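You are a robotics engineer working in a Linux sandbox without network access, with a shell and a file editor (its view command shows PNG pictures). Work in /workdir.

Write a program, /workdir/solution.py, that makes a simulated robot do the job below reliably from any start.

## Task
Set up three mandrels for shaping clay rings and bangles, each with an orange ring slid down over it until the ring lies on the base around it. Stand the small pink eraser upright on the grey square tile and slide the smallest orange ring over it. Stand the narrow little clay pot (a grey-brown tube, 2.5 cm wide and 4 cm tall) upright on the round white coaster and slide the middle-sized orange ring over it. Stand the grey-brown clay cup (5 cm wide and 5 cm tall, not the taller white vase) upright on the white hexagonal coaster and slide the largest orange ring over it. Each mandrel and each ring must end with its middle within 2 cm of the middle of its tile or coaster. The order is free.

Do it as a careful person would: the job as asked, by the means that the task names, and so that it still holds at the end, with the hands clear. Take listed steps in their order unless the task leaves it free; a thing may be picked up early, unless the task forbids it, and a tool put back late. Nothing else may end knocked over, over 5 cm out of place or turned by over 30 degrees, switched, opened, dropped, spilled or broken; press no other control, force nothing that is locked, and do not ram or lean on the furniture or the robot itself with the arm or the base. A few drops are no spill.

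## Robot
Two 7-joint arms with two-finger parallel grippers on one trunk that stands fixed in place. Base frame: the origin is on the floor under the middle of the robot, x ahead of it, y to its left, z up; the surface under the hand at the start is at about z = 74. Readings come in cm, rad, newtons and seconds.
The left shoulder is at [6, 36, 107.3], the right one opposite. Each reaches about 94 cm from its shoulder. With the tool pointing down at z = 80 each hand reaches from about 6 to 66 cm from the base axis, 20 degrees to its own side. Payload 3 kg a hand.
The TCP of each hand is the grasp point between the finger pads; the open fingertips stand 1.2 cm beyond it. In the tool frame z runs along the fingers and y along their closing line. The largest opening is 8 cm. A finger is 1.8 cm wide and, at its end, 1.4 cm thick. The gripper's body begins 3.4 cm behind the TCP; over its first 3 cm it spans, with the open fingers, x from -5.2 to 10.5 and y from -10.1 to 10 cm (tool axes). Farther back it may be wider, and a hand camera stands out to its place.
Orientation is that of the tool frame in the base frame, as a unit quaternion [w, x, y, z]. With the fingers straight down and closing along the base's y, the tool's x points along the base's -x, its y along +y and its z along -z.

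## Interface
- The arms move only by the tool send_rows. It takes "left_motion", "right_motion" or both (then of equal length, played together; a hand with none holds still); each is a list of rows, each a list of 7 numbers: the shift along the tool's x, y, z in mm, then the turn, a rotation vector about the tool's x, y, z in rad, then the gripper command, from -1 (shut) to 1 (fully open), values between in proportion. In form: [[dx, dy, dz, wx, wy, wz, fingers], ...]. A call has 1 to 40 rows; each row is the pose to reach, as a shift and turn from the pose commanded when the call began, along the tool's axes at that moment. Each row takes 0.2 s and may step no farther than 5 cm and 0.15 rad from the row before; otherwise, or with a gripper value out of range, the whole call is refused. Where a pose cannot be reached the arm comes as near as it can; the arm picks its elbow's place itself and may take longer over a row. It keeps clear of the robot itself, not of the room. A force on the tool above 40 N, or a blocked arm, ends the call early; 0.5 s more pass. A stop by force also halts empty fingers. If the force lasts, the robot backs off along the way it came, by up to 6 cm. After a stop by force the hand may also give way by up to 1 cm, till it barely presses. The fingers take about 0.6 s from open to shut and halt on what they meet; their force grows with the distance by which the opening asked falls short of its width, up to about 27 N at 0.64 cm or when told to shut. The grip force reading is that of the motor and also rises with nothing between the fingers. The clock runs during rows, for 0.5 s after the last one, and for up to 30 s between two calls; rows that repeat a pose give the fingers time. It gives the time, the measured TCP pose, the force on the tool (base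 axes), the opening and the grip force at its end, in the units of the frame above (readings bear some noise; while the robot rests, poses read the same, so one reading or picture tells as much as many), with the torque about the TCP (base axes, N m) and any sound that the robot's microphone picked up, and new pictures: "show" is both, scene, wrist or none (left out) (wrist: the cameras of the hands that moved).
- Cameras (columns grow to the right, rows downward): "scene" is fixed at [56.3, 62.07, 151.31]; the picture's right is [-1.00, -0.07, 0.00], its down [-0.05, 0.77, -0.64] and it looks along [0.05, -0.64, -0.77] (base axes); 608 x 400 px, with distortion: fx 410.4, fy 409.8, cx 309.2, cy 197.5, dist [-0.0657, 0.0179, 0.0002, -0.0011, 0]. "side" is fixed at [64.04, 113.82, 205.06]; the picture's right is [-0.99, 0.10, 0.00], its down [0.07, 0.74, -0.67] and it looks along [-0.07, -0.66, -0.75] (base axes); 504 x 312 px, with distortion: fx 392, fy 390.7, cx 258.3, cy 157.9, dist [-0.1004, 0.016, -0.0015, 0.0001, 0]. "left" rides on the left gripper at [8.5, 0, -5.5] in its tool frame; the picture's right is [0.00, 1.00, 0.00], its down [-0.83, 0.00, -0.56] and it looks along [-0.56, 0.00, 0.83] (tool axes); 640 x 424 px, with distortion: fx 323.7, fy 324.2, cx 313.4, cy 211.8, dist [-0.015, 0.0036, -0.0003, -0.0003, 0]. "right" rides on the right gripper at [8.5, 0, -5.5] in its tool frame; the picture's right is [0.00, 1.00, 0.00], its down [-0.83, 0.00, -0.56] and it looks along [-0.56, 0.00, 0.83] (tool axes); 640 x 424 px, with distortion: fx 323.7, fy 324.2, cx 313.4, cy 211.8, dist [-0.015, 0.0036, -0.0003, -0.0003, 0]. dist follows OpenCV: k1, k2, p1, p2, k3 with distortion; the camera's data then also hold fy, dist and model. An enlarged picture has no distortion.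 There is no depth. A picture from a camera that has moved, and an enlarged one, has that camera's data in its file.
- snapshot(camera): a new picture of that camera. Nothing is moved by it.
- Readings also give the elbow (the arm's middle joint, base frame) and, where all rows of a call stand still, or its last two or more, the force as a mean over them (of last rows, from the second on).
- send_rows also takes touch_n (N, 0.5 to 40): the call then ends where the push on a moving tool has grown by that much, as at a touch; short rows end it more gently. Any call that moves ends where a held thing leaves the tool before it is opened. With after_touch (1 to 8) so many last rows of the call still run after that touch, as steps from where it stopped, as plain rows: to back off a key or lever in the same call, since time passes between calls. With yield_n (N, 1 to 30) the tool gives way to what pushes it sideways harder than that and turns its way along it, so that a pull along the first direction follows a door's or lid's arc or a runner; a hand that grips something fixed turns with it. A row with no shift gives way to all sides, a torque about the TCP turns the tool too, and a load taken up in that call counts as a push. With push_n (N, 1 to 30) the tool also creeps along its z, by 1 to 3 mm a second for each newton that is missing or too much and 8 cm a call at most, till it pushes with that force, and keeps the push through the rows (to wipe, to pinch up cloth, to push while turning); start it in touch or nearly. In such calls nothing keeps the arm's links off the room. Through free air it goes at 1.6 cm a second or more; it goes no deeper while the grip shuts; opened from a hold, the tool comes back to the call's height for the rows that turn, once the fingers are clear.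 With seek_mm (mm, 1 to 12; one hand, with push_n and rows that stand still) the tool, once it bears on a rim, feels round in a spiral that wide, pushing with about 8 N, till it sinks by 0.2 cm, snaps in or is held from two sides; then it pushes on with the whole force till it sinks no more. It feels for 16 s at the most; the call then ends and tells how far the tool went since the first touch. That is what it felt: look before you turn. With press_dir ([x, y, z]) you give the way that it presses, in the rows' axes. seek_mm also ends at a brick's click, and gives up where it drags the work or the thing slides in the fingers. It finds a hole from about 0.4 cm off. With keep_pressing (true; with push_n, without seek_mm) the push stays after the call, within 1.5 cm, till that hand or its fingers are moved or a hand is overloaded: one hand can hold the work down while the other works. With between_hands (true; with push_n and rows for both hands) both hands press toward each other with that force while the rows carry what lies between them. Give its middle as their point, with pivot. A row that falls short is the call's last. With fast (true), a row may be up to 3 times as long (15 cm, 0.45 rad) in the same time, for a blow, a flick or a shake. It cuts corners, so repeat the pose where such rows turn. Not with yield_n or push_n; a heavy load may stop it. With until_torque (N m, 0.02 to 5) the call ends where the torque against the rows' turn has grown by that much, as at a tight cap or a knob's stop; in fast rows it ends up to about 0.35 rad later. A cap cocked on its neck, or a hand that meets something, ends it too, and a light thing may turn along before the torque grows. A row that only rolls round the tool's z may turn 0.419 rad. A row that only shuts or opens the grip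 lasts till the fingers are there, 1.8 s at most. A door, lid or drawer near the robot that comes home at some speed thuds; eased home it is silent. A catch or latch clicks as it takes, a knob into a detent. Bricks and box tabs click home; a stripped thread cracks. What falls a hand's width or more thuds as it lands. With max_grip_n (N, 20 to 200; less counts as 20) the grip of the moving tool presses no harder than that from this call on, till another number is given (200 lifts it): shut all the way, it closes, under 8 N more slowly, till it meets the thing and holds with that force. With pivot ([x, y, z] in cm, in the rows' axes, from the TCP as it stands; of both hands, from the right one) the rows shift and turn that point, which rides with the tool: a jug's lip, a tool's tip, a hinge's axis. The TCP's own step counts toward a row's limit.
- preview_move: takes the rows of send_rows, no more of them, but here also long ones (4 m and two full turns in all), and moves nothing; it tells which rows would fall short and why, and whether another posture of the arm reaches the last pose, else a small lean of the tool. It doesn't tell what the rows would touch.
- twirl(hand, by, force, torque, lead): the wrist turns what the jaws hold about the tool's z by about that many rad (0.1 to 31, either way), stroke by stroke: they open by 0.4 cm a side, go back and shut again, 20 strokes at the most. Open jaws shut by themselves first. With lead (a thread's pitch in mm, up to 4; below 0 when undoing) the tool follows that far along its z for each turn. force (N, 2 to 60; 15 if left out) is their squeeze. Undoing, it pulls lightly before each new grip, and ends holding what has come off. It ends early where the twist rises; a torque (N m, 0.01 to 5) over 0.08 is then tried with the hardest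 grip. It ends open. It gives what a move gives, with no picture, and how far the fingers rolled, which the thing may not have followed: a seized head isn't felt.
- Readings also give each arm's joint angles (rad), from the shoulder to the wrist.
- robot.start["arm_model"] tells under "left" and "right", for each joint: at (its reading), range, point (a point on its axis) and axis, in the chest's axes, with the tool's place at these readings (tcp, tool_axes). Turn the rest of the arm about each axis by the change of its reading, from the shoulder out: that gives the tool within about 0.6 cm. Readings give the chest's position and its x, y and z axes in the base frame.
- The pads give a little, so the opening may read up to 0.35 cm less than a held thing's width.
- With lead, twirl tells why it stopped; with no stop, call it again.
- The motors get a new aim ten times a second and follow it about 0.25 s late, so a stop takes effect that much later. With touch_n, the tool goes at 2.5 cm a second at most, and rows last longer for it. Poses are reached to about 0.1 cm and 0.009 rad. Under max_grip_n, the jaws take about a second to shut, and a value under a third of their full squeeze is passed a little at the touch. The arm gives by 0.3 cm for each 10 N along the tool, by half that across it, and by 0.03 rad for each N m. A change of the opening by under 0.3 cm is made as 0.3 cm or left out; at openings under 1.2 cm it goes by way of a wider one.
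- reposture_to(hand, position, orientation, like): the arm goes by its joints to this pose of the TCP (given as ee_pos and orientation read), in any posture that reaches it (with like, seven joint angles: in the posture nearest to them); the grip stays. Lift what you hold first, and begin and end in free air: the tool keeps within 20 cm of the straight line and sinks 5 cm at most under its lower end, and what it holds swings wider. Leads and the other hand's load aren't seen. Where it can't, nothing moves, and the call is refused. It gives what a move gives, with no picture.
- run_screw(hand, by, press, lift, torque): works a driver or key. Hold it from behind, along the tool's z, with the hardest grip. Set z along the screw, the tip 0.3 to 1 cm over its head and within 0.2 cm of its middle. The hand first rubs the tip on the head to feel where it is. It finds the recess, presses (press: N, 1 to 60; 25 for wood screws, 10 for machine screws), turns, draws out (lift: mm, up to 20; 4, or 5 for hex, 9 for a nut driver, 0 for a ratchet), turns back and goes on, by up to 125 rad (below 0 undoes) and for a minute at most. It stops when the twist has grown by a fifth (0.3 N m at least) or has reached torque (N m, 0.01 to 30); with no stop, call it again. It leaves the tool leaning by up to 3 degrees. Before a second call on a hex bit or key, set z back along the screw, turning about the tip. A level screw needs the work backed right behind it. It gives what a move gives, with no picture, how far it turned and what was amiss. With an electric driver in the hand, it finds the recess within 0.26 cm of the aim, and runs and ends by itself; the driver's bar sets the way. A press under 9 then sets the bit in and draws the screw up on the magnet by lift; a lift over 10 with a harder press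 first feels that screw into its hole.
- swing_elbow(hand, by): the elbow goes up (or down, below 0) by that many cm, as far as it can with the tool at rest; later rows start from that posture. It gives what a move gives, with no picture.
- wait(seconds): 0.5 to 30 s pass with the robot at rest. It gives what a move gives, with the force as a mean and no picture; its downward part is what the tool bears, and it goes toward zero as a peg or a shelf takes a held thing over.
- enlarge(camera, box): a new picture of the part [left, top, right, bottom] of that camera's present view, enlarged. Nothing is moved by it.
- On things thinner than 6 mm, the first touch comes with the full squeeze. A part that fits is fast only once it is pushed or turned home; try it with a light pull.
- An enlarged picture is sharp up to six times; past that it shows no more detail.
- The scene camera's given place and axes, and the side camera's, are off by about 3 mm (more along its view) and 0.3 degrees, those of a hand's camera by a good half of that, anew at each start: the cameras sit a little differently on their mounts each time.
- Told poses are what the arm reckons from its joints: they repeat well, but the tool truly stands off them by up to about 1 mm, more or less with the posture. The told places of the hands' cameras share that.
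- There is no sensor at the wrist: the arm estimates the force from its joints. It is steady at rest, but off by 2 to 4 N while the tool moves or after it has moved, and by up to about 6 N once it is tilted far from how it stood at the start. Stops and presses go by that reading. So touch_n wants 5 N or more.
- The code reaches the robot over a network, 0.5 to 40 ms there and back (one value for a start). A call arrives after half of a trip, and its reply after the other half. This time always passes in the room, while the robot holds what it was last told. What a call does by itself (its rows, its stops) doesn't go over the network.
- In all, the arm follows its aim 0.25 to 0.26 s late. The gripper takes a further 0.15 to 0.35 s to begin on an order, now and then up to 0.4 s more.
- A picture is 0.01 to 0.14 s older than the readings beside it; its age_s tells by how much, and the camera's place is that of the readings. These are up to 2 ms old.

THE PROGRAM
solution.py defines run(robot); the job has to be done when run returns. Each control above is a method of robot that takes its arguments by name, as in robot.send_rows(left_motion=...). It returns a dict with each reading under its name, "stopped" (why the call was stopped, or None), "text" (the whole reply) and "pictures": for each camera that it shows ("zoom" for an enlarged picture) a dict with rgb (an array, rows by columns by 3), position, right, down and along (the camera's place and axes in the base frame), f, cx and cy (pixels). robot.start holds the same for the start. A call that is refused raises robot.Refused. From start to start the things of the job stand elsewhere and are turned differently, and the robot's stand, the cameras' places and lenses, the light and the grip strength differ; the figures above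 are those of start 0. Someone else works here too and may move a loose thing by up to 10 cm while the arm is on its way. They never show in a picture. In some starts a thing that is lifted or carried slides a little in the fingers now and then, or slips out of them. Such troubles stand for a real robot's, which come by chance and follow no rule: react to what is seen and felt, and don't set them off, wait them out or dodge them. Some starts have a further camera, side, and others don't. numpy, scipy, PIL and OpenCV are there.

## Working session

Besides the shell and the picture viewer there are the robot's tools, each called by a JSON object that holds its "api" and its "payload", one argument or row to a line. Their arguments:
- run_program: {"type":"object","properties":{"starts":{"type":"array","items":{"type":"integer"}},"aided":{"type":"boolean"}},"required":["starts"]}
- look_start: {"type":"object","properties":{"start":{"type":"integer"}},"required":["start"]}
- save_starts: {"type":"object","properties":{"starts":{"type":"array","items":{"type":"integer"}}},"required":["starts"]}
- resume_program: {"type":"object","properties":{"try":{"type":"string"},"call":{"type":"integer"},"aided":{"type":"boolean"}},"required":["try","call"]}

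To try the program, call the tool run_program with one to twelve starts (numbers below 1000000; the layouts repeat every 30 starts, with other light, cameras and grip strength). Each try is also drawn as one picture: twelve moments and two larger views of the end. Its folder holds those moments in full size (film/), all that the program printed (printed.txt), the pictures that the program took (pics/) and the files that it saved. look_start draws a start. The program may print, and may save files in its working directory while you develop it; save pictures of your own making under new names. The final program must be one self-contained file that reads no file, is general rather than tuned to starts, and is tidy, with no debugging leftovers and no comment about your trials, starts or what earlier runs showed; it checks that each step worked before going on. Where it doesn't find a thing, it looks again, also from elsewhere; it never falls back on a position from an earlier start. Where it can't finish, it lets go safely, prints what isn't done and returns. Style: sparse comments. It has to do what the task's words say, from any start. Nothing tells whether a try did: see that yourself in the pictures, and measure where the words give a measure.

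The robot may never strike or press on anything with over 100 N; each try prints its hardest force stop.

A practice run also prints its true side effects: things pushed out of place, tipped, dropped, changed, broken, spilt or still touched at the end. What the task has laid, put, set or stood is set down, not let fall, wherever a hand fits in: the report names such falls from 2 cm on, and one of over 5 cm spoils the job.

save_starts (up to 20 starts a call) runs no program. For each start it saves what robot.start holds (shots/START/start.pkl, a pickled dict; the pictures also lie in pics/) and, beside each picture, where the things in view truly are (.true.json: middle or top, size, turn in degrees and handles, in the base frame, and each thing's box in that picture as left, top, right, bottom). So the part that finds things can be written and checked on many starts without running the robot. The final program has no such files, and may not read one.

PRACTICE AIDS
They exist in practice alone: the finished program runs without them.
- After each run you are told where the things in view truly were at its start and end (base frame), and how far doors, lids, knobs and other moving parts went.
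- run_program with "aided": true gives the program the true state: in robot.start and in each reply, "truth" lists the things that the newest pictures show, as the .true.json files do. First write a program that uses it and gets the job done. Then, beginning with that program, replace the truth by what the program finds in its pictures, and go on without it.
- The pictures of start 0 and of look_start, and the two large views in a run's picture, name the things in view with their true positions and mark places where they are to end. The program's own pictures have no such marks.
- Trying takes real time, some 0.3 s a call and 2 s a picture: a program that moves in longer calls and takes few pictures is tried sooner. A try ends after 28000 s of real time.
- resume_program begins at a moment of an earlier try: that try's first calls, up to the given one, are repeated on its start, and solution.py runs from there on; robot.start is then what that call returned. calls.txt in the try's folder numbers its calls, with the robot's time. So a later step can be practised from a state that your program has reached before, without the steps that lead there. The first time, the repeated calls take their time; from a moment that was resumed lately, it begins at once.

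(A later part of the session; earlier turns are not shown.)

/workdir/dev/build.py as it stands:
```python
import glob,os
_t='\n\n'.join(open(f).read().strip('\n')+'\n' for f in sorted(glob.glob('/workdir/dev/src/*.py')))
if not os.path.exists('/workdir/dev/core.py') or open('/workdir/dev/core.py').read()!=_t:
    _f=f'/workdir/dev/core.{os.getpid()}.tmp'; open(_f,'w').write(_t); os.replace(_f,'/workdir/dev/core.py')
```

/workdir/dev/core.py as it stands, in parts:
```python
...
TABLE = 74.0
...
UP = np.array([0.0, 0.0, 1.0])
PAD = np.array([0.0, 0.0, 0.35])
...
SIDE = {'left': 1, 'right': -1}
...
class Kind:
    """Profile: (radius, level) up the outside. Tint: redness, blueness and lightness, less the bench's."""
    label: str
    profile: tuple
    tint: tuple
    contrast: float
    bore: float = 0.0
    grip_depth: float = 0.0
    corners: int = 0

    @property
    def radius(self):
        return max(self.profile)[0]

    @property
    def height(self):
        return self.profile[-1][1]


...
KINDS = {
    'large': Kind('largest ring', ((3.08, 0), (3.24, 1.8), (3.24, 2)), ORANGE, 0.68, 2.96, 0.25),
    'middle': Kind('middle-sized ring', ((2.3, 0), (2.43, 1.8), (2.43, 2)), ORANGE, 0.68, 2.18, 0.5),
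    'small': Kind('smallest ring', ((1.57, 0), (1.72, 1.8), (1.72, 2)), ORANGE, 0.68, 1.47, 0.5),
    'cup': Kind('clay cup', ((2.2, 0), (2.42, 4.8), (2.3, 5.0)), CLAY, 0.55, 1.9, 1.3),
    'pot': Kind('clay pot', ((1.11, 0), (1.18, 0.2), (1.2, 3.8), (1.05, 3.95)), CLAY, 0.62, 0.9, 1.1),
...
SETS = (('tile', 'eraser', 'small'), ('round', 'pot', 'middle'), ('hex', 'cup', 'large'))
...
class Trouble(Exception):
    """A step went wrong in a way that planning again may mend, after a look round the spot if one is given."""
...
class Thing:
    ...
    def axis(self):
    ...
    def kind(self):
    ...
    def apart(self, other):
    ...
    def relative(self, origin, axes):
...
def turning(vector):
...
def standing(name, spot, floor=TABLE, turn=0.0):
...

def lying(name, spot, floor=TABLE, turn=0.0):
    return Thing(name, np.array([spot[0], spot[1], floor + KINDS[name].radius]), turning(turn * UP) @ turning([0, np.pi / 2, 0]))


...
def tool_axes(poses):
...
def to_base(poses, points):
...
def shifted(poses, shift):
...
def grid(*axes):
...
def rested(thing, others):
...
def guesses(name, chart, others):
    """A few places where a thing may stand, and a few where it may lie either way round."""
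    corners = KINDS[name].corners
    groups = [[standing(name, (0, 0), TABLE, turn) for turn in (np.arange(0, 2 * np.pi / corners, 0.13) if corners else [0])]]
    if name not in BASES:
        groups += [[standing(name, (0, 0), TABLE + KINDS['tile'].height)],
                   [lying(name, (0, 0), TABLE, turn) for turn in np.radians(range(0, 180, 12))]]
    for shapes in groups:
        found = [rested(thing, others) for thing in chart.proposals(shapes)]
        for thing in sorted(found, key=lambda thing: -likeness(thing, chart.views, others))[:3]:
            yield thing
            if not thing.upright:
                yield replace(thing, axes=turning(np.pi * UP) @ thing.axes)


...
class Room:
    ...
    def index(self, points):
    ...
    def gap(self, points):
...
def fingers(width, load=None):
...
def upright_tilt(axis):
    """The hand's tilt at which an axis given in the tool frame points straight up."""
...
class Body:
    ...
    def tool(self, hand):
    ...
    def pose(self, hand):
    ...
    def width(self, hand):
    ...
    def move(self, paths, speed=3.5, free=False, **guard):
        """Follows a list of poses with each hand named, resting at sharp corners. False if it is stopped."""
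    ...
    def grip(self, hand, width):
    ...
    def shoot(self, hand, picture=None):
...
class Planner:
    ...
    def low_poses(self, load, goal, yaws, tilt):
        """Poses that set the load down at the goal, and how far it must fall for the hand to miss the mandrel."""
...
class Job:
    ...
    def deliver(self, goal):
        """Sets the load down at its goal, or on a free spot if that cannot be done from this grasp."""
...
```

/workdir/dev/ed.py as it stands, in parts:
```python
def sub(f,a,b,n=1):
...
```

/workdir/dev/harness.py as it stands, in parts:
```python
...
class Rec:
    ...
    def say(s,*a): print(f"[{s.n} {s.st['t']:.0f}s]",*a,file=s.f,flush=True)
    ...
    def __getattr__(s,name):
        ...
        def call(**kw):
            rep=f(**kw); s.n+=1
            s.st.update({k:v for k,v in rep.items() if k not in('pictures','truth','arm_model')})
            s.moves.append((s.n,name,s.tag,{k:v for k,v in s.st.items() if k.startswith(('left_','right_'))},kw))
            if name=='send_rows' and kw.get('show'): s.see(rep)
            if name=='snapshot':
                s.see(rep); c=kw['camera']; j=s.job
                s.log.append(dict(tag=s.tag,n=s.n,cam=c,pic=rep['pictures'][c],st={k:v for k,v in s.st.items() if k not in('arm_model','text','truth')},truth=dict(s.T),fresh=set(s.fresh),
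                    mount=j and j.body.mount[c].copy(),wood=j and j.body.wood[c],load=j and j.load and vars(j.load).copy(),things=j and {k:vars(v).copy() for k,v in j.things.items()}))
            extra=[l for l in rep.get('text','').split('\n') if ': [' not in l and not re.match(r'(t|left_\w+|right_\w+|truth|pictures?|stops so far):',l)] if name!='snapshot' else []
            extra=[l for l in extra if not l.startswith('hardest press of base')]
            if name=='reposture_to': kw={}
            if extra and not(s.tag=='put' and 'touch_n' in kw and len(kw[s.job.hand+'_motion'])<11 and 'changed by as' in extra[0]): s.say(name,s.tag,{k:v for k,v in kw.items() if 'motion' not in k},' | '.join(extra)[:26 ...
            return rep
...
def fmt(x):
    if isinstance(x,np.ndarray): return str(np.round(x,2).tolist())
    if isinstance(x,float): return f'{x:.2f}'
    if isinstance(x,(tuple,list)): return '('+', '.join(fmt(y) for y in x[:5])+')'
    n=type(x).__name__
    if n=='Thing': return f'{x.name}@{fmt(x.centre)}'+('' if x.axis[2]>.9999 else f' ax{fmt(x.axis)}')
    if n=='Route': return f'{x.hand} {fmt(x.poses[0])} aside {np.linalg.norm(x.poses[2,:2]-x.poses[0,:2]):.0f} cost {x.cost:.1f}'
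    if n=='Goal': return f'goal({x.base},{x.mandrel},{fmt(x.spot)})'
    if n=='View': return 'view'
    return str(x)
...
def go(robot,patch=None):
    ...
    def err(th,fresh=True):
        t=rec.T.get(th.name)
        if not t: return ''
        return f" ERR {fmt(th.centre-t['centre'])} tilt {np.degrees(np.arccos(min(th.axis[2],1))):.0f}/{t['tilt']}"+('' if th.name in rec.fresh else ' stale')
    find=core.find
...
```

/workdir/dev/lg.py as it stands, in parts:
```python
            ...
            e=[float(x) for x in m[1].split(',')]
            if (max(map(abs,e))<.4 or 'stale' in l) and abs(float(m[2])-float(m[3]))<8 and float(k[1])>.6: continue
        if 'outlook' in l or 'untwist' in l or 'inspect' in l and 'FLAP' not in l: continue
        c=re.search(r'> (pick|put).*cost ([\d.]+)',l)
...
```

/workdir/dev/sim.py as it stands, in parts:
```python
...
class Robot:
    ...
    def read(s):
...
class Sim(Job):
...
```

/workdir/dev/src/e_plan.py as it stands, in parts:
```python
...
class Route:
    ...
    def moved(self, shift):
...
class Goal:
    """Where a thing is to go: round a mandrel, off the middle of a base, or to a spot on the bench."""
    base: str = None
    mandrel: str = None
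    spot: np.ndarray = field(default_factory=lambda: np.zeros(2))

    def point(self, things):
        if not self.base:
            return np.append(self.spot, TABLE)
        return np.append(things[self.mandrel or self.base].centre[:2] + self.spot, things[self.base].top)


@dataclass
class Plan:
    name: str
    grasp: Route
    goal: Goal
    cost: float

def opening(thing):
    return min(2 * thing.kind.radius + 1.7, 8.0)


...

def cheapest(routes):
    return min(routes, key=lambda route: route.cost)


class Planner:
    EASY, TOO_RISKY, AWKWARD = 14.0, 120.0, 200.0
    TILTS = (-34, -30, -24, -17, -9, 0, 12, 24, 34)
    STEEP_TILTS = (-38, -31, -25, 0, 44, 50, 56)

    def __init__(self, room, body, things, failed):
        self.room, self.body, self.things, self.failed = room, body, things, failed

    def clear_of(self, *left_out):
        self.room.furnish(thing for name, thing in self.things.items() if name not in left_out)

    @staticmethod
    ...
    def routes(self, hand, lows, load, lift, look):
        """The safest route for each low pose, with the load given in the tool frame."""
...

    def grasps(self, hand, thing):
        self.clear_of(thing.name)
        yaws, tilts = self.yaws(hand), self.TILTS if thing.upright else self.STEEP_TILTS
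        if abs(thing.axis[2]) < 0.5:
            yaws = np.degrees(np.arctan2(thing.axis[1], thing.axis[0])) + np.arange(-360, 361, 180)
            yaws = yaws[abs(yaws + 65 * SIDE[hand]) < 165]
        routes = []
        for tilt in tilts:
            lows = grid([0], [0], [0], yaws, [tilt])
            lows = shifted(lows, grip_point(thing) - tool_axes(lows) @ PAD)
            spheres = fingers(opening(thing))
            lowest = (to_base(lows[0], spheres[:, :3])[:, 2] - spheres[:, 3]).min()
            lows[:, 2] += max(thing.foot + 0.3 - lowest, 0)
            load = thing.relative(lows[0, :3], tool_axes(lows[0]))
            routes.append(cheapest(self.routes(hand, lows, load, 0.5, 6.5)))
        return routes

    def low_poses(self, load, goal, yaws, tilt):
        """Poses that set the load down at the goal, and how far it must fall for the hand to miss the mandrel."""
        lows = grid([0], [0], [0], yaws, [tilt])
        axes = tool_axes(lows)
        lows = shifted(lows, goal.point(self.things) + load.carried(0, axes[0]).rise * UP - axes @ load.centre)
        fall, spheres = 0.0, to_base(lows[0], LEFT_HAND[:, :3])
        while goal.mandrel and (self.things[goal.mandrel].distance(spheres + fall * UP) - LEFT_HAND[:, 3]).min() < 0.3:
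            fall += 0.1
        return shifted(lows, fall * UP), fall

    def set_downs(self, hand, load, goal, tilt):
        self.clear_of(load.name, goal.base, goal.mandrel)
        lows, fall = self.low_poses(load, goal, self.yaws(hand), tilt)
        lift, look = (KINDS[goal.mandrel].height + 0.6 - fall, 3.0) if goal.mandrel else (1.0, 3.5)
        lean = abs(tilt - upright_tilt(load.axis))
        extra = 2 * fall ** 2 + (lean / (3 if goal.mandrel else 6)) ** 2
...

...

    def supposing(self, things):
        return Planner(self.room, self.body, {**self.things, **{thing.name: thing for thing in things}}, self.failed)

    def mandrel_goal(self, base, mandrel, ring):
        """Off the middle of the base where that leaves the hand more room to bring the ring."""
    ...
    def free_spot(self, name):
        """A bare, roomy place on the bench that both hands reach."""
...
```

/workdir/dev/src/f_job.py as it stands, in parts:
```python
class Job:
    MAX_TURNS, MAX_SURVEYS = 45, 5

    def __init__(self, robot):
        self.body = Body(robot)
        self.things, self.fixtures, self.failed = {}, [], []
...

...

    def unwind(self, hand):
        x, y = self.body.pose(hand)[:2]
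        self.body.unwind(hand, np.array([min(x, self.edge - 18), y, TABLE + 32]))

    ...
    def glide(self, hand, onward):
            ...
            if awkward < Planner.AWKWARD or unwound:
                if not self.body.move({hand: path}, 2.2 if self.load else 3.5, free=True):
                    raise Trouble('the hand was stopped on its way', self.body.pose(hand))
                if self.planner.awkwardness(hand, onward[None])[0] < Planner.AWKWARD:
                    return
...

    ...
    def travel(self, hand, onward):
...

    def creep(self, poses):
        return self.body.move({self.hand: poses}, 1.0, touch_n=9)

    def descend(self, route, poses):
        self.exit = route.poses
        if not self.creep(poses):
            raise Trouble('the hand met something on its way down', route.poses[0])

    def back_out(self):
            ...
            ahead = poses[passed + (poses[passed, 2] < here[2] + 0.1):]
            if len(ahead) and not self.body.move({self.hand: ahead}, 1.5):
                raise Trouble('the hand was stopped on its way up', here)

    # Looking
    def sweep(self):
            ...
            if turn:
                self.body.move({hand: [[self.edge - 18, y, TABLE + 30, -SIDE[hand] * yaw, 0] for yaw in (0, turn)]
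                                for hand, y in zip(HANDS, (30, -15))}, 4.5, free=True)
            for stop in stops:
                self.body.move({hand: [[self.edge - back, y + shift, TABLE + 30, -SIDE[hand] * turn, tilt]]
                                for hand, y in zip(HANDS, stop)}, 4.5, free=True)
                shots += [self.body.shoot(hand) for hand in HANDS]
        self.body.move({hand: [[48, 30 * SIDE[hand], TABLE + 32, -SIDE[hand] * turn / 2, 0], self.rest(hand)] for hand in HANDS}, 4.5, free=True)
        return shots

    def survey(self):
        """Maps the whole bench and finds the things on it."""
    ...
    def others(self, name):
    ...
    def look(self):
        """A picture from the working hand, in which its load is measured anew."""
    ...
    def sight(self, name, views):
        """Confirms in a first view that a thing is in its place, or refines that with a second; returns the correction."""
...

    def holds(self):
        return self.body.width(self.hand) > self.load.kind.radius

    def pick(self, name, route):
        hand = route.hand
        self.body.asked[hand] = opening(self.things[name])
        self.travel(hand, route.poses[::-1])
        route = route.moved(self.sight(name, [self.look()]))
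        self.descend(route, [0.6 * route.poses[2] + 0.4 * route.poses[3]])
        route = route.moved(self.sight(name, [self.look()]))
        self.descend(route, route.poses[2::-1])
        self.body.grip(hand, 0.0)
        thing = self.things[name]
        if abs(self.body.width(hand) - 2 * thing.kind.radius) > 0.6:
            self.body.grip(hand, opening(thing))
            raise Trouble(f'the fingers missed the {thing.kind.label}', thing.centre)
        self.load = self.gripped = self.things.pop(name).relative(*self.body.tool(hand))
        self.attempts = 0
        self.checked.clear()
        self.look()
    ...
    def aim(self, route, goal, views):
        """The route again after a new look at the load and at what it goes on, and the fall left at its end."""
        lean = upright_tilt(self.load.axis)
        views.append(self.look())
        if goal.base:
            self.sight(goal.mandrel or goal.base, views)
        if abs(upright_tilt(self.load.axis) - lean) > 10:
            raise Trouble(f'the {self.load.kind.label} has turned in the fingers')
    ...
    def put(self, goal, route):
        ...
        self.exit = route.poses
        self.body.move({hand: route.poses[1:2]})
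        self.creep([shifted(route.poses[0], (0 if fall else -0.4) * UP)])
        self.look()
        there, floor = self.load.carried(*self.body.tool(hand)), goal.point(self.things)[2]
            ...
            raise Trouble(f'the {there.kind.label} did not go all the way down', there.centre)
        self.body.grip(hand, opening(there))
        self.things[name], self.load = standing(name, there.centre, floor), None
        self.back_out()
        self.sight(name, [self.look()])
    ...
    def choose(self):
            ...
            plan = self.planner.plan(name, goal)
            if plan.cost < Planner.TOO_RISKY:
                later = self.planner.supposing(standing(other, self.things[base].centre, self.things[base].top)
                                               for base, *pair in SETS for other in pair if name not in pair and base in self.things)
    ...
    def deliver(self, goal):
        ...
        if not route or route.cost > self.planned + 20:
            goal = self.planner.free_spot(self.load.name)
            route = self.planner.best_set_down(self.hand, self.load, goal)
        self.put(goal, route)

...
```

```bash
cd /workdir; cp -r dev/src dev/cache/src_v2; python3 - <<'E'
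import sys; sys.path.insert(0,'dev')
from ed import sub
sub('a','''    @property
    def rise(self):
        """Height of the middle over the lowest point."""
        steep = min(abs(self.axis[2]), 1.0)
        return steep * self.kind.height / 2 + np.sqrt(1 - steep ** 2) * self.kind.radius
''','''    def span(self, dimension):
        """Extent along x, y or z."""
        along = min(abs(self.axis[dimension]), 1.0)
        return along * self.kind.height + np.sqrt(1 - along ** 2) * 2 * self.kind.radius

    @property
    def rise(self):
        return self.span(2) / 2
''')
sub('a','''def lying(name, spot, floor=TABLE, turn=0.0):
    return Thing(name, np.array([spot[0], spot[1], floor + KINDS[name].radius]), turning(turn * UP) @ turning([0, np.pi / 2, 0]))
''','''def lying(name, spot, turn):
    return Thing(name, np.array([spot[0], spot[1], TABLE + KINDS[name].radius]), turning(turn * UP) @ turning([0, np.pi / 2, 0]))
''')
sub('bb',"lying(name, (0, 0), TABLE, turn)","lying(name, (0, 0), turn)")
sub('e','''    spot: np.ndarray = field(default_factory=lambda: np.zeros(2))

''','''    spot: np.ndarray = field(default_factory=lambda: np.zeros(2))
    axes: np.ndarray = field(default_factory=lambda: np.eye(3))

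''')
sub('e','''        return np.append(things[self.mandrel or self.base].centre[:2] + self.spot, things[self.base].top)
''','''        return np.append(things[self.mandrel or self.base].centre[:2] + self.spot, things[self.base].top)

    def tilt(self, load):
        """The hand's tilt that comes nearest to standing or laying the load as is wanted."""
        tilts = np.arange(-38, 58, 0.5)
        leans = np.arccos(np.clip((tool_axes(grid([0], [0], [0], [0], tilts)) @ load.axis)[:, 2], -1, 1))
        return tilts[np.argmin(abs(leans - np.arccos(self.axes[2, 2])) + abs(tilts) / 1000)]
''')
src=open('dev/src/e_plan.py').read()
sub('e',src[src.index('def opening'):src.index('def cheapest')],'''def opening(load):
    return min(load.span(1) + 1.7, 8.0)


def in_hand(thing, pose):
    return thing.relative(pose[:3], tool_axes(pose))


def grasp_poses(thing, yaws, tilt):
    """Near the top of a thing that stands; one that lies is taken across its head, or end to end."""
    poses = grid([0], [0], [0], yaws, [tilt])
    load = in_hand(thing, poses[0])
    if thing.upright:
        offset = UP * (thing.rise - thing.kind.grip_depth)
    elif abs(load.axis[1]) < 0.7:
        offset = thing.axis * (thing.kind.height / 2 - 1.1)
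    else:
        offset = UP * (thing.rise - 0.8)
    poses = shifted(poses, thing.centre + offset - tool_axes(poses) @ PAD)
    spheres = fingers(opening(load))
    lowest = (to_base(poses[0], spheres[:, :3])[:, 2] - spheres[:, 3]).min()
    return shifted(poses, max(thing.foot + 0.3 - lowest, 0) * UP)


def held(name, tilt):
    thing = standing(name, (0, 0))
    return in_hand(thing, grasp_poses(thing, [0], tilt)[0])


''')
src=open('dev/src/e_plan.py').read()
sub('e',src[src.index('    def grasps('):src.index('    def low_poses')],'''    def grasps(self, hand, thing):
        """The best route for each way in which the thing can sit in the hand."""
        self.clear_of(thing.name)
        if thing.upright:
            choices = itertools.product([self.yaws(hand)], self.TILTS)
        else:
            yaws = np.degrees(np.arctan2(thing.axis[1], thing.axis[0])) + np.arange(-450, 451, 90)
            choices = itertools.product(yaws[abs(yaws + 65 * SIDE[hand]) < 160, None], self.STEEP_TILTS)
        for yaws, tilt in choices:
            lows = grasp_poses(thing, yaws, tilt)
            yield cheapest(self.routes(hand, lows, in_hand(thing, lows[0]), 0.5, 6.5))

''')
src=open('dev/src/e_plan.py').read()
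sub('e',src[src.index('        lean = abs(tilt - upright_tilt(load.axis))'):src.index('    def supposing')],'''        leans = np.degrees(np.arccos(np.clip(tool_axes(lows) @ load.axis @ goal.axes[:, 2], -1, 1)))
        extras = 2 * fall ** 2 + (leans / (3 if goal.mandrel else 6)) ** 2
        near = leans < leans.min() + 12
        return [replace(route, cost=route.cost + extra) for route, extra in zip(self.routes(hand, lows[near], load, lift, look), extras[near])]

    def best_set_down(self, hand, load, goal):
        tilts = np.unique(np.clip(goal.tilt(load) + np.array([-8, -4, 0, 4, 8]), -42, 62))
        return cheapest(route for tilt in tilts for route in self.set_downs(hand, load, goal, tilt))

    def transfer(self, thing, goal):
        """The grasp from which the thing is brought to the goal most safely, and the cost of both ends."""
        best = Plan(thing.name, None, goal, self.TOO_RISKY)
        for grasp in sorted((grasp for hand in HANDS for grasp in self.grasps(hand, thing)), key=lambda route: route.cost):
            if grasp.cost < best.cost:
                load = in_hand(thing, grasp.poses[0])
                cost = grasp.cost + cheapest(self.set_downs(grasp.hand, load, goal, goal.tilt(load))).cost
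                best = cheapest([best, Plan(thing.name, grasp, goal, cost)])
        return best

    def plan(self, name, goal):
        """How to bring a thing to its goal, by way of a free spot if that is safer."""
        thing = self.things[name]
        best = self.transfer(thing, goal)
        for stop in self.stops(name, not thing.upright) if best.cost > self.EASY else []:
            if best.cost > self.EASY and (stop.apart(thing) > 3 or stop.axis @ thing.axis < 0.8):
                first = self.transfer(thing, Goal(spot=stop.centre[:2], axes=stop.axes))
                if first.cost + 4 < best.cost:
                    best = cheapest([best, replace(first, cost=first.cost + 4 + self.transfer(stop, goal).cost)])
        return best

    def stops(self, name, also_lying):
        spot = self.free_spot(name).spot
        return [standing(name, spot)] + [lying(name, spot, turn) for turn in np.radians([180, 135, 225, 90, 270]) if also_lying]

    def refuge(self, hand, load):
        """A goal and a route to be rid of the load, upright if the grasp allows it."""
        goals = [Goal(spot=stop.centre[:2], axes=stop.axes) for stop in self.stops(load.name, True)]
        return min(((goal, self.best_set_down(hand, load, goal)) for goal in goals), key=lambda pair: pair[1].cost - 30 * pair[0].axes[2, 2])

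''')
sub('e','''def cheapest(routes):
    return min(routes, key=lambda route: route.cost)''','''def cheapest(options):
    return min(options, key=lambda option: option.cost)''')
sub('e',"STEEP_TILTS = (-38, -31, -25, 0, 44, 50, 56)","STEEP_TILTS = (-38, -31, -20, 0, 24, 42, 50, 57)")
src=open('dev/src/f_job.py').read()
sub('f',src[src.index('    def holds(self)'):src.index('        self.attempts = 0\n        self.checked.clear()')],'''    def holds(self):
        return self.body.width(self.hand) > self.load.span(1) / 2

    def pick(self, name, route):
        hand, thing = route.hand, self.things[name]
        load = in_hand(thing, route.poses[0])
        self.body.asked[hand] = opening(load)
        self.travel(hand, route.poses[::-1])
        route = route.moved(self.sight(name, [self.look()]))
        self.descend(route, [0.6 * route.poses[2] + 0.4 * route.poses[3]])
        route = route.moved(self.sight(name, [self.look()]))
        self.descend(route, route.poses[2::-1])
        self.body.grip(hand, 0.0)
        if abs(self.body.width(hand) - load.span(1)) > 0.6:
            self.body.grip(hand, opening(load))
            raise Trouble(f'the fingers missed the {thing.kind.label}', thing.centre)
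        self.load = self.gripped = replace(self.things.pop(name), axes=thing.axes).relative(*self.body.tool(hand))
''')
sub('f','''        lean = upright_tilt(self.load.axis)
        views.append''','''        axis = self.load.axis
        views.append''')
sub('f',"abs(upright_tilt(self.load.axis) - lean) > 10","self.load.axis @ axis < 0.985")
sub('f','''        self.body.grip(hand, opening(there))
        self.things[name], self.load = standing(name, there.centre, floor), None
''','''        self.body.grip(hand, opening(self.load))
        self.things[name], self.load = rested(replace(there, axes=goal.axes), self.others(name)), None
''')
sub('f','''        self.body.move({hand: route.poses[1:2]})
        self.creep([shifted(route.poses[0], (0 if fall else -0.4) * UP)])
''','''        self.go({hand: route.poses[1:2]})
        self.body.move({hand: [shifted(route.poses[0], (0 if fall else -0.4) * UP)]}, 0.3, touch_n=self.TOUCH)
''')
sub('f','''    def creep(self, poses):
        return self.body.move({self.hand: poses}, 1.0, touch_n=9)

    def descend(self, route, poses):
        self.exit = route.poses
        if not self.creep(poses):
''','''    def descend(self, route, poses):
        self.exit = route.poses
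        if not self.body.move({self.hand: poses}, 1.0, touch_n=self.TOUCH):
''')
sub('f','''            if len(ahead) and not self.body.move({self.hand: ahead}, 1.5):
                raise Trouble('the hand was stopped on its way up', here)
''','''            if len(ahead):
                self.go({self.hand: ahead}, 1.5)
''')
sub('f','''                if not self.body.move({hand: path}, 2.2 if self.load else 3.5, free=True):
                    raise Trouble('the hand was stopped on its way', self.body.pose(hand))
''','''                self.go({hand: path}, 2.2 if self.load else 3.5, free=True)
''')
sub('f','''    def unwind(self, hand):
''','''    def go(self, paths, speed=3.5, free=False):
        if not self.body.move(paths, speed, free):
            raise Trouble('the hand was stopped on its way', self.body.pose(*paths) if len(paths) == 1 else None)

    def unwind(self, hand):
''')
sub('f','''                self.body.move({hand: [[self.edge - 18, y, TABLE + 30, -SIDE[hand] * yaw, 0] for yaw in (0, turn)]
                                for hand, y in zip(HANDS, (30, -15))}, 4.5, free=True)
            for stop in stops:
                self.body.move({hand: [[self.edge - back, y + shift, TABLE + 30, -SIDE[hand] * turn, tilt]]
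                                for hand, y in zip(HANDS, stop)}, 4.5, free=True)
                shots += [self.body.shoot(hand) for hand in HANDS]
        self.body.move({hand''','''                self.go({hand: [[self.edge - 18, y, TABLE + 30, -SIDE[hand] * yaw, 0] for yaw in (0, turn)]
                         for hand, y in zip(HANDS, (30, -15))}, 4.5, free=True)
            for stop in stops:
                self.go({hand: [[self.edge - back, y + shift, TABLE + 30, -SIDE[hand] * turn, tilt]]
                         for hand, y in zip(HANDS, stop)}, 4.5, free=True)
                shots += [self.body.shoot(hand) for hand in HANDS]
        self.go({hand''')
sub('f',"    MAX_TURNS, MAX_SURVEYS = 45, 5\n","    MAX_TURNS, MAX_SURVEYS = 45, 5\n    TOUCH = 9\n")
sub('f','''            goal = self.planner.free_spot(self.load.name)
            route = self.planner.best_set_down(self.hand, self.load, goal)
''','''            goal, route = self.planner.refuge(self.hand, self.load)
''')
sub('f',"            if plan.cost < Planner.TOO_RISKY:\n","            if plan.grasp:\n")
E
cat > dev/t_lie.py <<'E'
from sim import *
rng=np.random.default_rng(int(sys.argv[1]))
for seed in map(int,sys.argv[2:]):
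    R=Robot(seed); J=Sim(R); R.job=J; J.seed=seed; J.order=[]; J.edge=70+offset(seed)[0]; J.survey(); P=J.planner; T0=dict(J.things)
    for k in range(12):
        base,name,ring=SETS[[2,1,2,0][k%4]]; J.things.clear(); J.things.update(T0)
        for b,m,r in SETS:
            if m==name: break
            for n in(m,r): J.things[n]=standing(n,T0[b].centre,T0[b].top)
        P.clear_of(name)
        while True:
            u=rng.uniform(); spot=T0[name].centre[:2]*u+T0[base].centre[:2]*(1-u)+rng.normal(0,3,2)
            if k==0 and seed%30==29: th=lying(name,(32.4,-33.2),-1.9); break
            th=lying(name,spot,rng.uniform(0,6.28))
            pts=th.centre+np.outer([-1,0,1],th.axis)*max(th.kind.height/2-th.kind.radius,0)
            if P.room.gap(pts).min()>th.kind.radius-.2 and J.edge-42<spot[0]<J.edge-2: break
        J.things[name]=th; t=time.time(); g=P.mandrel_goal(base,name,ring); p=P.plan(name,g)
        print(seed,name,th.centre[:2].round(),round(np.degrees(np.arctan2(th.axis[1],th.axis[0]))),'->',(p.grasp.hand,p.grasp.poses[0,3:].round(),round(p.grasp.cost),'axial' if abs(in_hand(th,p.grasp.poses[0]).axis[1])>.7 else '') if p.grasp else 'NONE',p.goal.base or p.goal.axes[:,2].round(1),round(p.cost),f'{time.time()-t:.0f}s',flush=True)
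E
python3 dev/build.py; (python3 dev/t_lie.py 0 359 312 337 > /tmp/a.txt 2>&1 & python3 dev/t_lie.py 1 308 322 345 > /tmp/b.txt 2>&1; wait); cat /tmp/a.txt /tmp/b.txt | sed 's/  */ /g;s/array//'
```

```text
359 cup [ 32. -33.] -109 -> ('left', ([-19., -20.]), 11, 'axial') [-0.7 0.7 0. ] 23 9s
359 pot [51. 2.] -142 -> ('left', ([-142., 50.]), 10, '') round 12 2s
359 cup [56. -6.] 108 -> ('left', ([-72., 0.]), 0, '') [-0.7 0.7 0. ] 12 6s
359 eraser [ 60. -13.] -119 -> ('left', ([-119., -20.]), 7, '') [-1. 0. 0.] 27 14s
359 cup [ 44. -18.] -1 -> ('left', ([-91., -38.]), 6, 'axial') [-0.7 0.7 0. ] 18 14s
359 pot [36. 9.] -112 -> ('left', ([-22., 24.]), 20, 'axial') [0. 1. 0.] 34 14s
359 cup [50. -9.] -171 -> ('left', ([-81., 0.]), 0, 'axial') [-1. 0. 0.] 13 7s
359 eraser [ 57. -18.] -24 -> ('left', ([-114., -31.]), 13, 'axial') [0. 1. 0.] 30 16s
359 cup [47. -5.] -146 -> ('left', ([-146., 42.]), 5, '') hex 10 2s
359 pot [48. 2.] 82 -> ('right', ([82., 50.]), 9, '') round 11 2s
359 cup [ 48. -13.] -77 -> ('left', ([-77., 0.]), 5, '') [-0.7 0.7 0. ] 17 13s
359 eraser [ 59. -15.] 121 -> ('right', ([121., 50.]), 12, '') [0. 1. 0.] 33 13s
312 cup [ 44. -14.] 83 -> ('left', ([83., 50.]), 9, '') hex 14 15s
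312 pot [46. -3.] 33 -> ('left', ([-147., -31.]), 7, '') round 13 2s
312 cup [ 35. -14.] 72 -> ('left', ([-108., -31.]), 2, '') hex 10 5s
312 eraser [ 35. -35.] -134 -> NONE tile 120 7s
312 cup [ 30. -13.] 180 -> ('left', ([-90., 0.]), 3, 'axial') [-1. 0. 0.] 18 18s
312 pot [47. 0.] -19 -> ('right', ([161., -31.]), 7, '') round 13 2s
312 cup [37. -8.] -170 -> ('left', ([-170., 42.]), 4, '') hex 11 5s
312 eraser [ 36. -30.] -104 -> NONE tile 120 7s
312 cup [29. -8.] -26 -> ('right', ([154., -20.]), 4, '') hex 14 6s
312 pot [32. 13.] -7 -> ('left', ([-7., 50.]), 27, '') round 29 6s
312 cup [28. -8.] -40 -> ('left', ([-220., -31.]), 3, '') hex 11 6s
312 eraser [ 32. -31.] -71 -> ('left', ([ 19., -20.]), 82, 'axial') [-1. 0. 0.] 102 16s
337 cup [45. -8.] 159 -> ('right', ([159., 57.]), 28, '') hex 30 20s
337 pot [55. 16.] -139 -> ('left', ([-139., 42.]), 8, '') round 13 1s
337 cup [79. 1.] -87 -> ('left', ([ 3., -20.]), 4, 'axial') [-0.7 0.7 0. ] 18 20s
337 eraser [69. -8.] -12 -> ('left', ([-102., -20.]), 6, 'axial') [0. 1. 0.] 21 14s
337 cup [60. -7.] -40 -> ('left', ([-130., -20.]), 2, 'axial') [-0.7 0.7 0. ] 15 20s
337 pot [61. 8.] -161 -> ('left', ([-161., 50.]), 7, '') round 10 2s
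337 cup [47. -4.] 149 -> ('right', ([149., 57.]), 7, '') hex 10 6s
337 eraser [ 56. -26.] 133 -> NONE tile 120 4s
337 cup [53. 1.] 52 -> ('left', ([52., 50.]), 5, '') hex 8 6s
337 pot [64. 10.] -64 -> ('right', ([116., -31.]), 4, '') round 9 2s
337 cup [59. -2.] 131 -> ('right', ([131., 57.]), 5, '') hex 8 5s
337 eraser [ 65. -12.] -107 -> ('left', ([-107., -31.]), 8, '') [-1. 0. 0.] 30 14s
308 cup [49. 5.] -19 -> ('left', ([-109., 0.]), 0, 'axial') [-0.7 0.7 0. ] 14 6s
308 pot [50. 12.] 147 -> ('right', ([147., 50.]), 10, '') round 13 1s
308 cup [46. 4.] -166 -> ('left', ([-166., 50.]), 5, '') hex 8 2s
308 eraser [58. -6.] 163 -> ('left', ([-107., -31.]), 8, 'axial') [0. 1. 0.] 25 10s
308 cup [58. 6.] 94 -> ('right', ([4., 0.]), 1, 'axial') [-0.7 0.7 0. ] 14 6s
308 pot [42. 22.] -7 -> ('left', ([-7., 50.]), 5, '') round 8 2s
308 cup [59. 15.] -136 -> ('left', ([44., 0.]), 0, '') [-0.7 0.7 0. ] 13 8s
308 eraser [62. -6.] 14 -> ('left', ([-76., -31.]), 10, 'axial') [0. 1. 0.] 27 13s
308 cup [41. 5.] -129 -> ('left', ([-129., 50.]), 6, '') hex 9 2s
308 pot [39. 19.] -58 -> ('right', ([212., 42.]), 13, 'axial') [0. 1. 0.] 27 13s
308 cup [47. 5.] 53 -> ('left', ([-127., -31.]), 3, '') hex 9 2s
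308 eraser [58. -7.] 69 -> ('left', ([-111., -31.]), 6, '') tile 14 7s
322 cup [42. -7.] -52 -> ('right', ([128., -31.]), 5, '') hex 11 2s
322 pot [48. 3.] 99 -> ('left', ([-81., -31.]), 4, '') round 9 2s
322 cup [72. -7.] -59 -> ('left', ([ 31., -20.]), 5, 'axial') [-1. 0. 0.] 20 14s
322 eraser [ 60. -16.] -70 -> ('left', ([-70., -20.]), 14, '') [-1. 0. 0.] 37 15s
322 cup [38. -7.] -38 -> ('right', ([142., -31.]), 4, '') hex 10 2s
322 pot [56. 4.] -118 -> ('left', ([-118., 50.]), 10, '') round 12 2s
322 cup [ 34. -11.] -122 -> ('left', ([-32., 0.]), 0, 'axial') [-1. 0. 0.] 15 18s
322 eraser [ 63. -22.] -61 -> NONE tile 120 7s
322 cup [71. -7.] 135 -> ('right', ([135., 57.]), 9, '') hex 13 2s
322 pot [56. 5.] 143 -> ('right', ([143., 42.]), 8, '') round 13 2s
322 cup [71. -1.] 38 -> ('left', ([-142., 24.]), 5, '') [0. 1. 0.] 18 16s
322 eraser [ 58. -20.] -125 -> NONE tile 120 7s
345 cup [ 51. -15.] -68 -> ('right', ([112., 50.]), 21, '') [-1. 0. 0.] 43 10s
345 pot [50. 1.] -2 -> ('left', ([-2., 42.]), 9, '') round 14 2s
345 cup [ 54. -11.] 93 -> ('left', ([-87., 0.]), 5, '') [-0.7 0.7 0. ] 17 11s
345 eraser [ 65. -16.] 135 -> ('right', ([135., 42.]), 25, '') [0. 1. 0.] 44 14s
345 cup [ 50. -17.] -149 -> ('right', ([121., 57.]), 8, 'axial') [-0.7 0.7 0. ] 21 12s
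345 pot [38. 1.] 161 -> ('right', ([161., 50.]), 7, '') round 10 2s
345 cup [ 47. -16.] 102 -> ('right', ([102., 50.]), 5, '') hex 8 1s
345 eraser [ 57. -17.] -10 -> ('left', ([-100., -31.]), 10, 'axial') [0. 1. 0.] 26 17s
345 cup [ 50. -16.] -178 -> ('left', ([-88., -38.]), 7, 'axial') [-0.7 0.7 0. ] 20 15s
345 pot [42. 8.] -171 -> ('left', ([-81., 24.]), 1, 'axial') [0. 1. 0.] 14 16s
345 cup [54. -4.] 106 -> ('right', ([106., 0.]), 5, '') [-0.7 0.7 0. ] 17 14s
345 eraser [ 60. -17.] 83 -> ('left', ([-97., -31.]), 11, '') tile 18 9s
```

```bash
cd /workdir; cat > dev/inject.py <<'E'
import numpy as np
def drops(counts,high=1.5):
    def patch(core,rec):
        rng=np.random.default_rng(rec.seed); left=dict(counts); deliver=core.Job.deliver
        def deliver2(J,goal):
            n=J.load.name
            if not(goal and goal.base and left.get(n)): return deliver(J,goal)
            left[n]-=1; P=J.planner; h=J.hand; a=J.body.pose(h)[:2]; b=goal.point(J.things)[:2]; up=core.upright_tilt(J.load.axis); best=None
            for k in range(40):
                u=rng.uniform(); spot=a*u+b*(1-u)+rng.normal(0,2+k/5,2)
                if not J.edge-36<spot[0]<J.edge-8: continue
                tilts=[t for t in (up+48,up-48,up+60,up-60) if -42<t<60] if n in core.MANDRELS else [up+rng.uniform(-15,15)]
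                if not tilts: tilts=[0.]
                t=tilts[rng.integers(len(tilts))]; g=core.Goal(spot=spot); P.clear_of(); lows,_=P.low_poses(J.load,g,P.yaws(h),t)
                r=core.cheapest(P.routes(h,core.shifted(lows,high*core.UP),J.load,1.,3.))
                if r.cost<9: break
            rec.say('INJECT',n,spot.round(1),round(t-up))
            J.travel(h,r.poses[::-1]); J.go({h:r.poses[2::-1]},1.5); J.body.grip(h,8.); J.go({h:r.poses[1:]},1.5); J.body.grip(h,0.); J.aimed=None
            raise core.Trouble('injected',J.body.pose(h))
        core.Job.deliver=deliver2
    return patch
E
python3 - <<'E'
s=open('/workdir/dev/harness.py').read()
s=s.replace("""            if extra and not(s.tag=='put' and 'touch_n' in kw and len(kw[s.job.hand+'_motion'])<11 and 'changed by as' in extra[0]): s.say""","""            if extra and s.tag=='put' and 'touch_n' in kw and 'changed by as' in extra[0]: s.say('   touch',*re.findall(r'row \\d+|[\\d.]+ N',extra[0]),len(kw[s.job.hand+'_motion']))
            elif extra: s.say""")
s=s.replace("""    if n=='Goal': return f'goal({x.base},{x.mandrel},{fmt(x.spot)})'""","""    if n=='Goal': return f'goal({x.base},{x.mandrel},{fmt(x.spot)})'+('' if x.axes[2,2]>.9 else ' LAY')""")
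s=s.replace("""tilt {np.degrees(np.arccos(min(th.axis[2],1))):.0f}/{t['tilt']}"+""","""tilt {np.degrees(np.arccos(min(th.axis[2],1))):.0f}/{t['tilt']}"+(f" dir {np.degrees(np.arctan2(th.axis[1],th.axis[0])):.0f}/{t['yaw']}" if t['tilt']>30 else '')+""")
open('/workdir/dev/harness.py','w').write(s)
s=open('/workdir/dev/lg.py').read()
s=s.replace("if 'outlook' in l","if 'touch row' in l and not os.environ.get('V') or 'outlook' in l").replace("and float(k[1])>.6: continue","and float(k[1])>.6 and ' dir ' not in l: continue")
open('/workdir/dev/lg.py','w').write(s)
E
cat > solution.py <<'E'
import sys; sys.path.insert(0,'/workdir/dev')
import harness, inject
def run(robot): harness.go(robot, inject.drops(dict(eraser=1,pot=1,cup=2,small=1,middle=1,large=1)))
E
python3 dev/build.py; python3 -c "
import json;print([t for t in json.load(open('shots/0/pics/000_scene.true.json'))['things'] if 'cup' in t['name']])"
```

```text
[{'name': 'damp clay cup', 'centre': [55.1, -11.2, 76.5], 'size': [5.0, 4.9, 5.1], 'yaw': -104.0, 'tilt': 0, 'foot_top_z': [74.0, 79.1], 'box': [322, 151, 342, 177]}]
```

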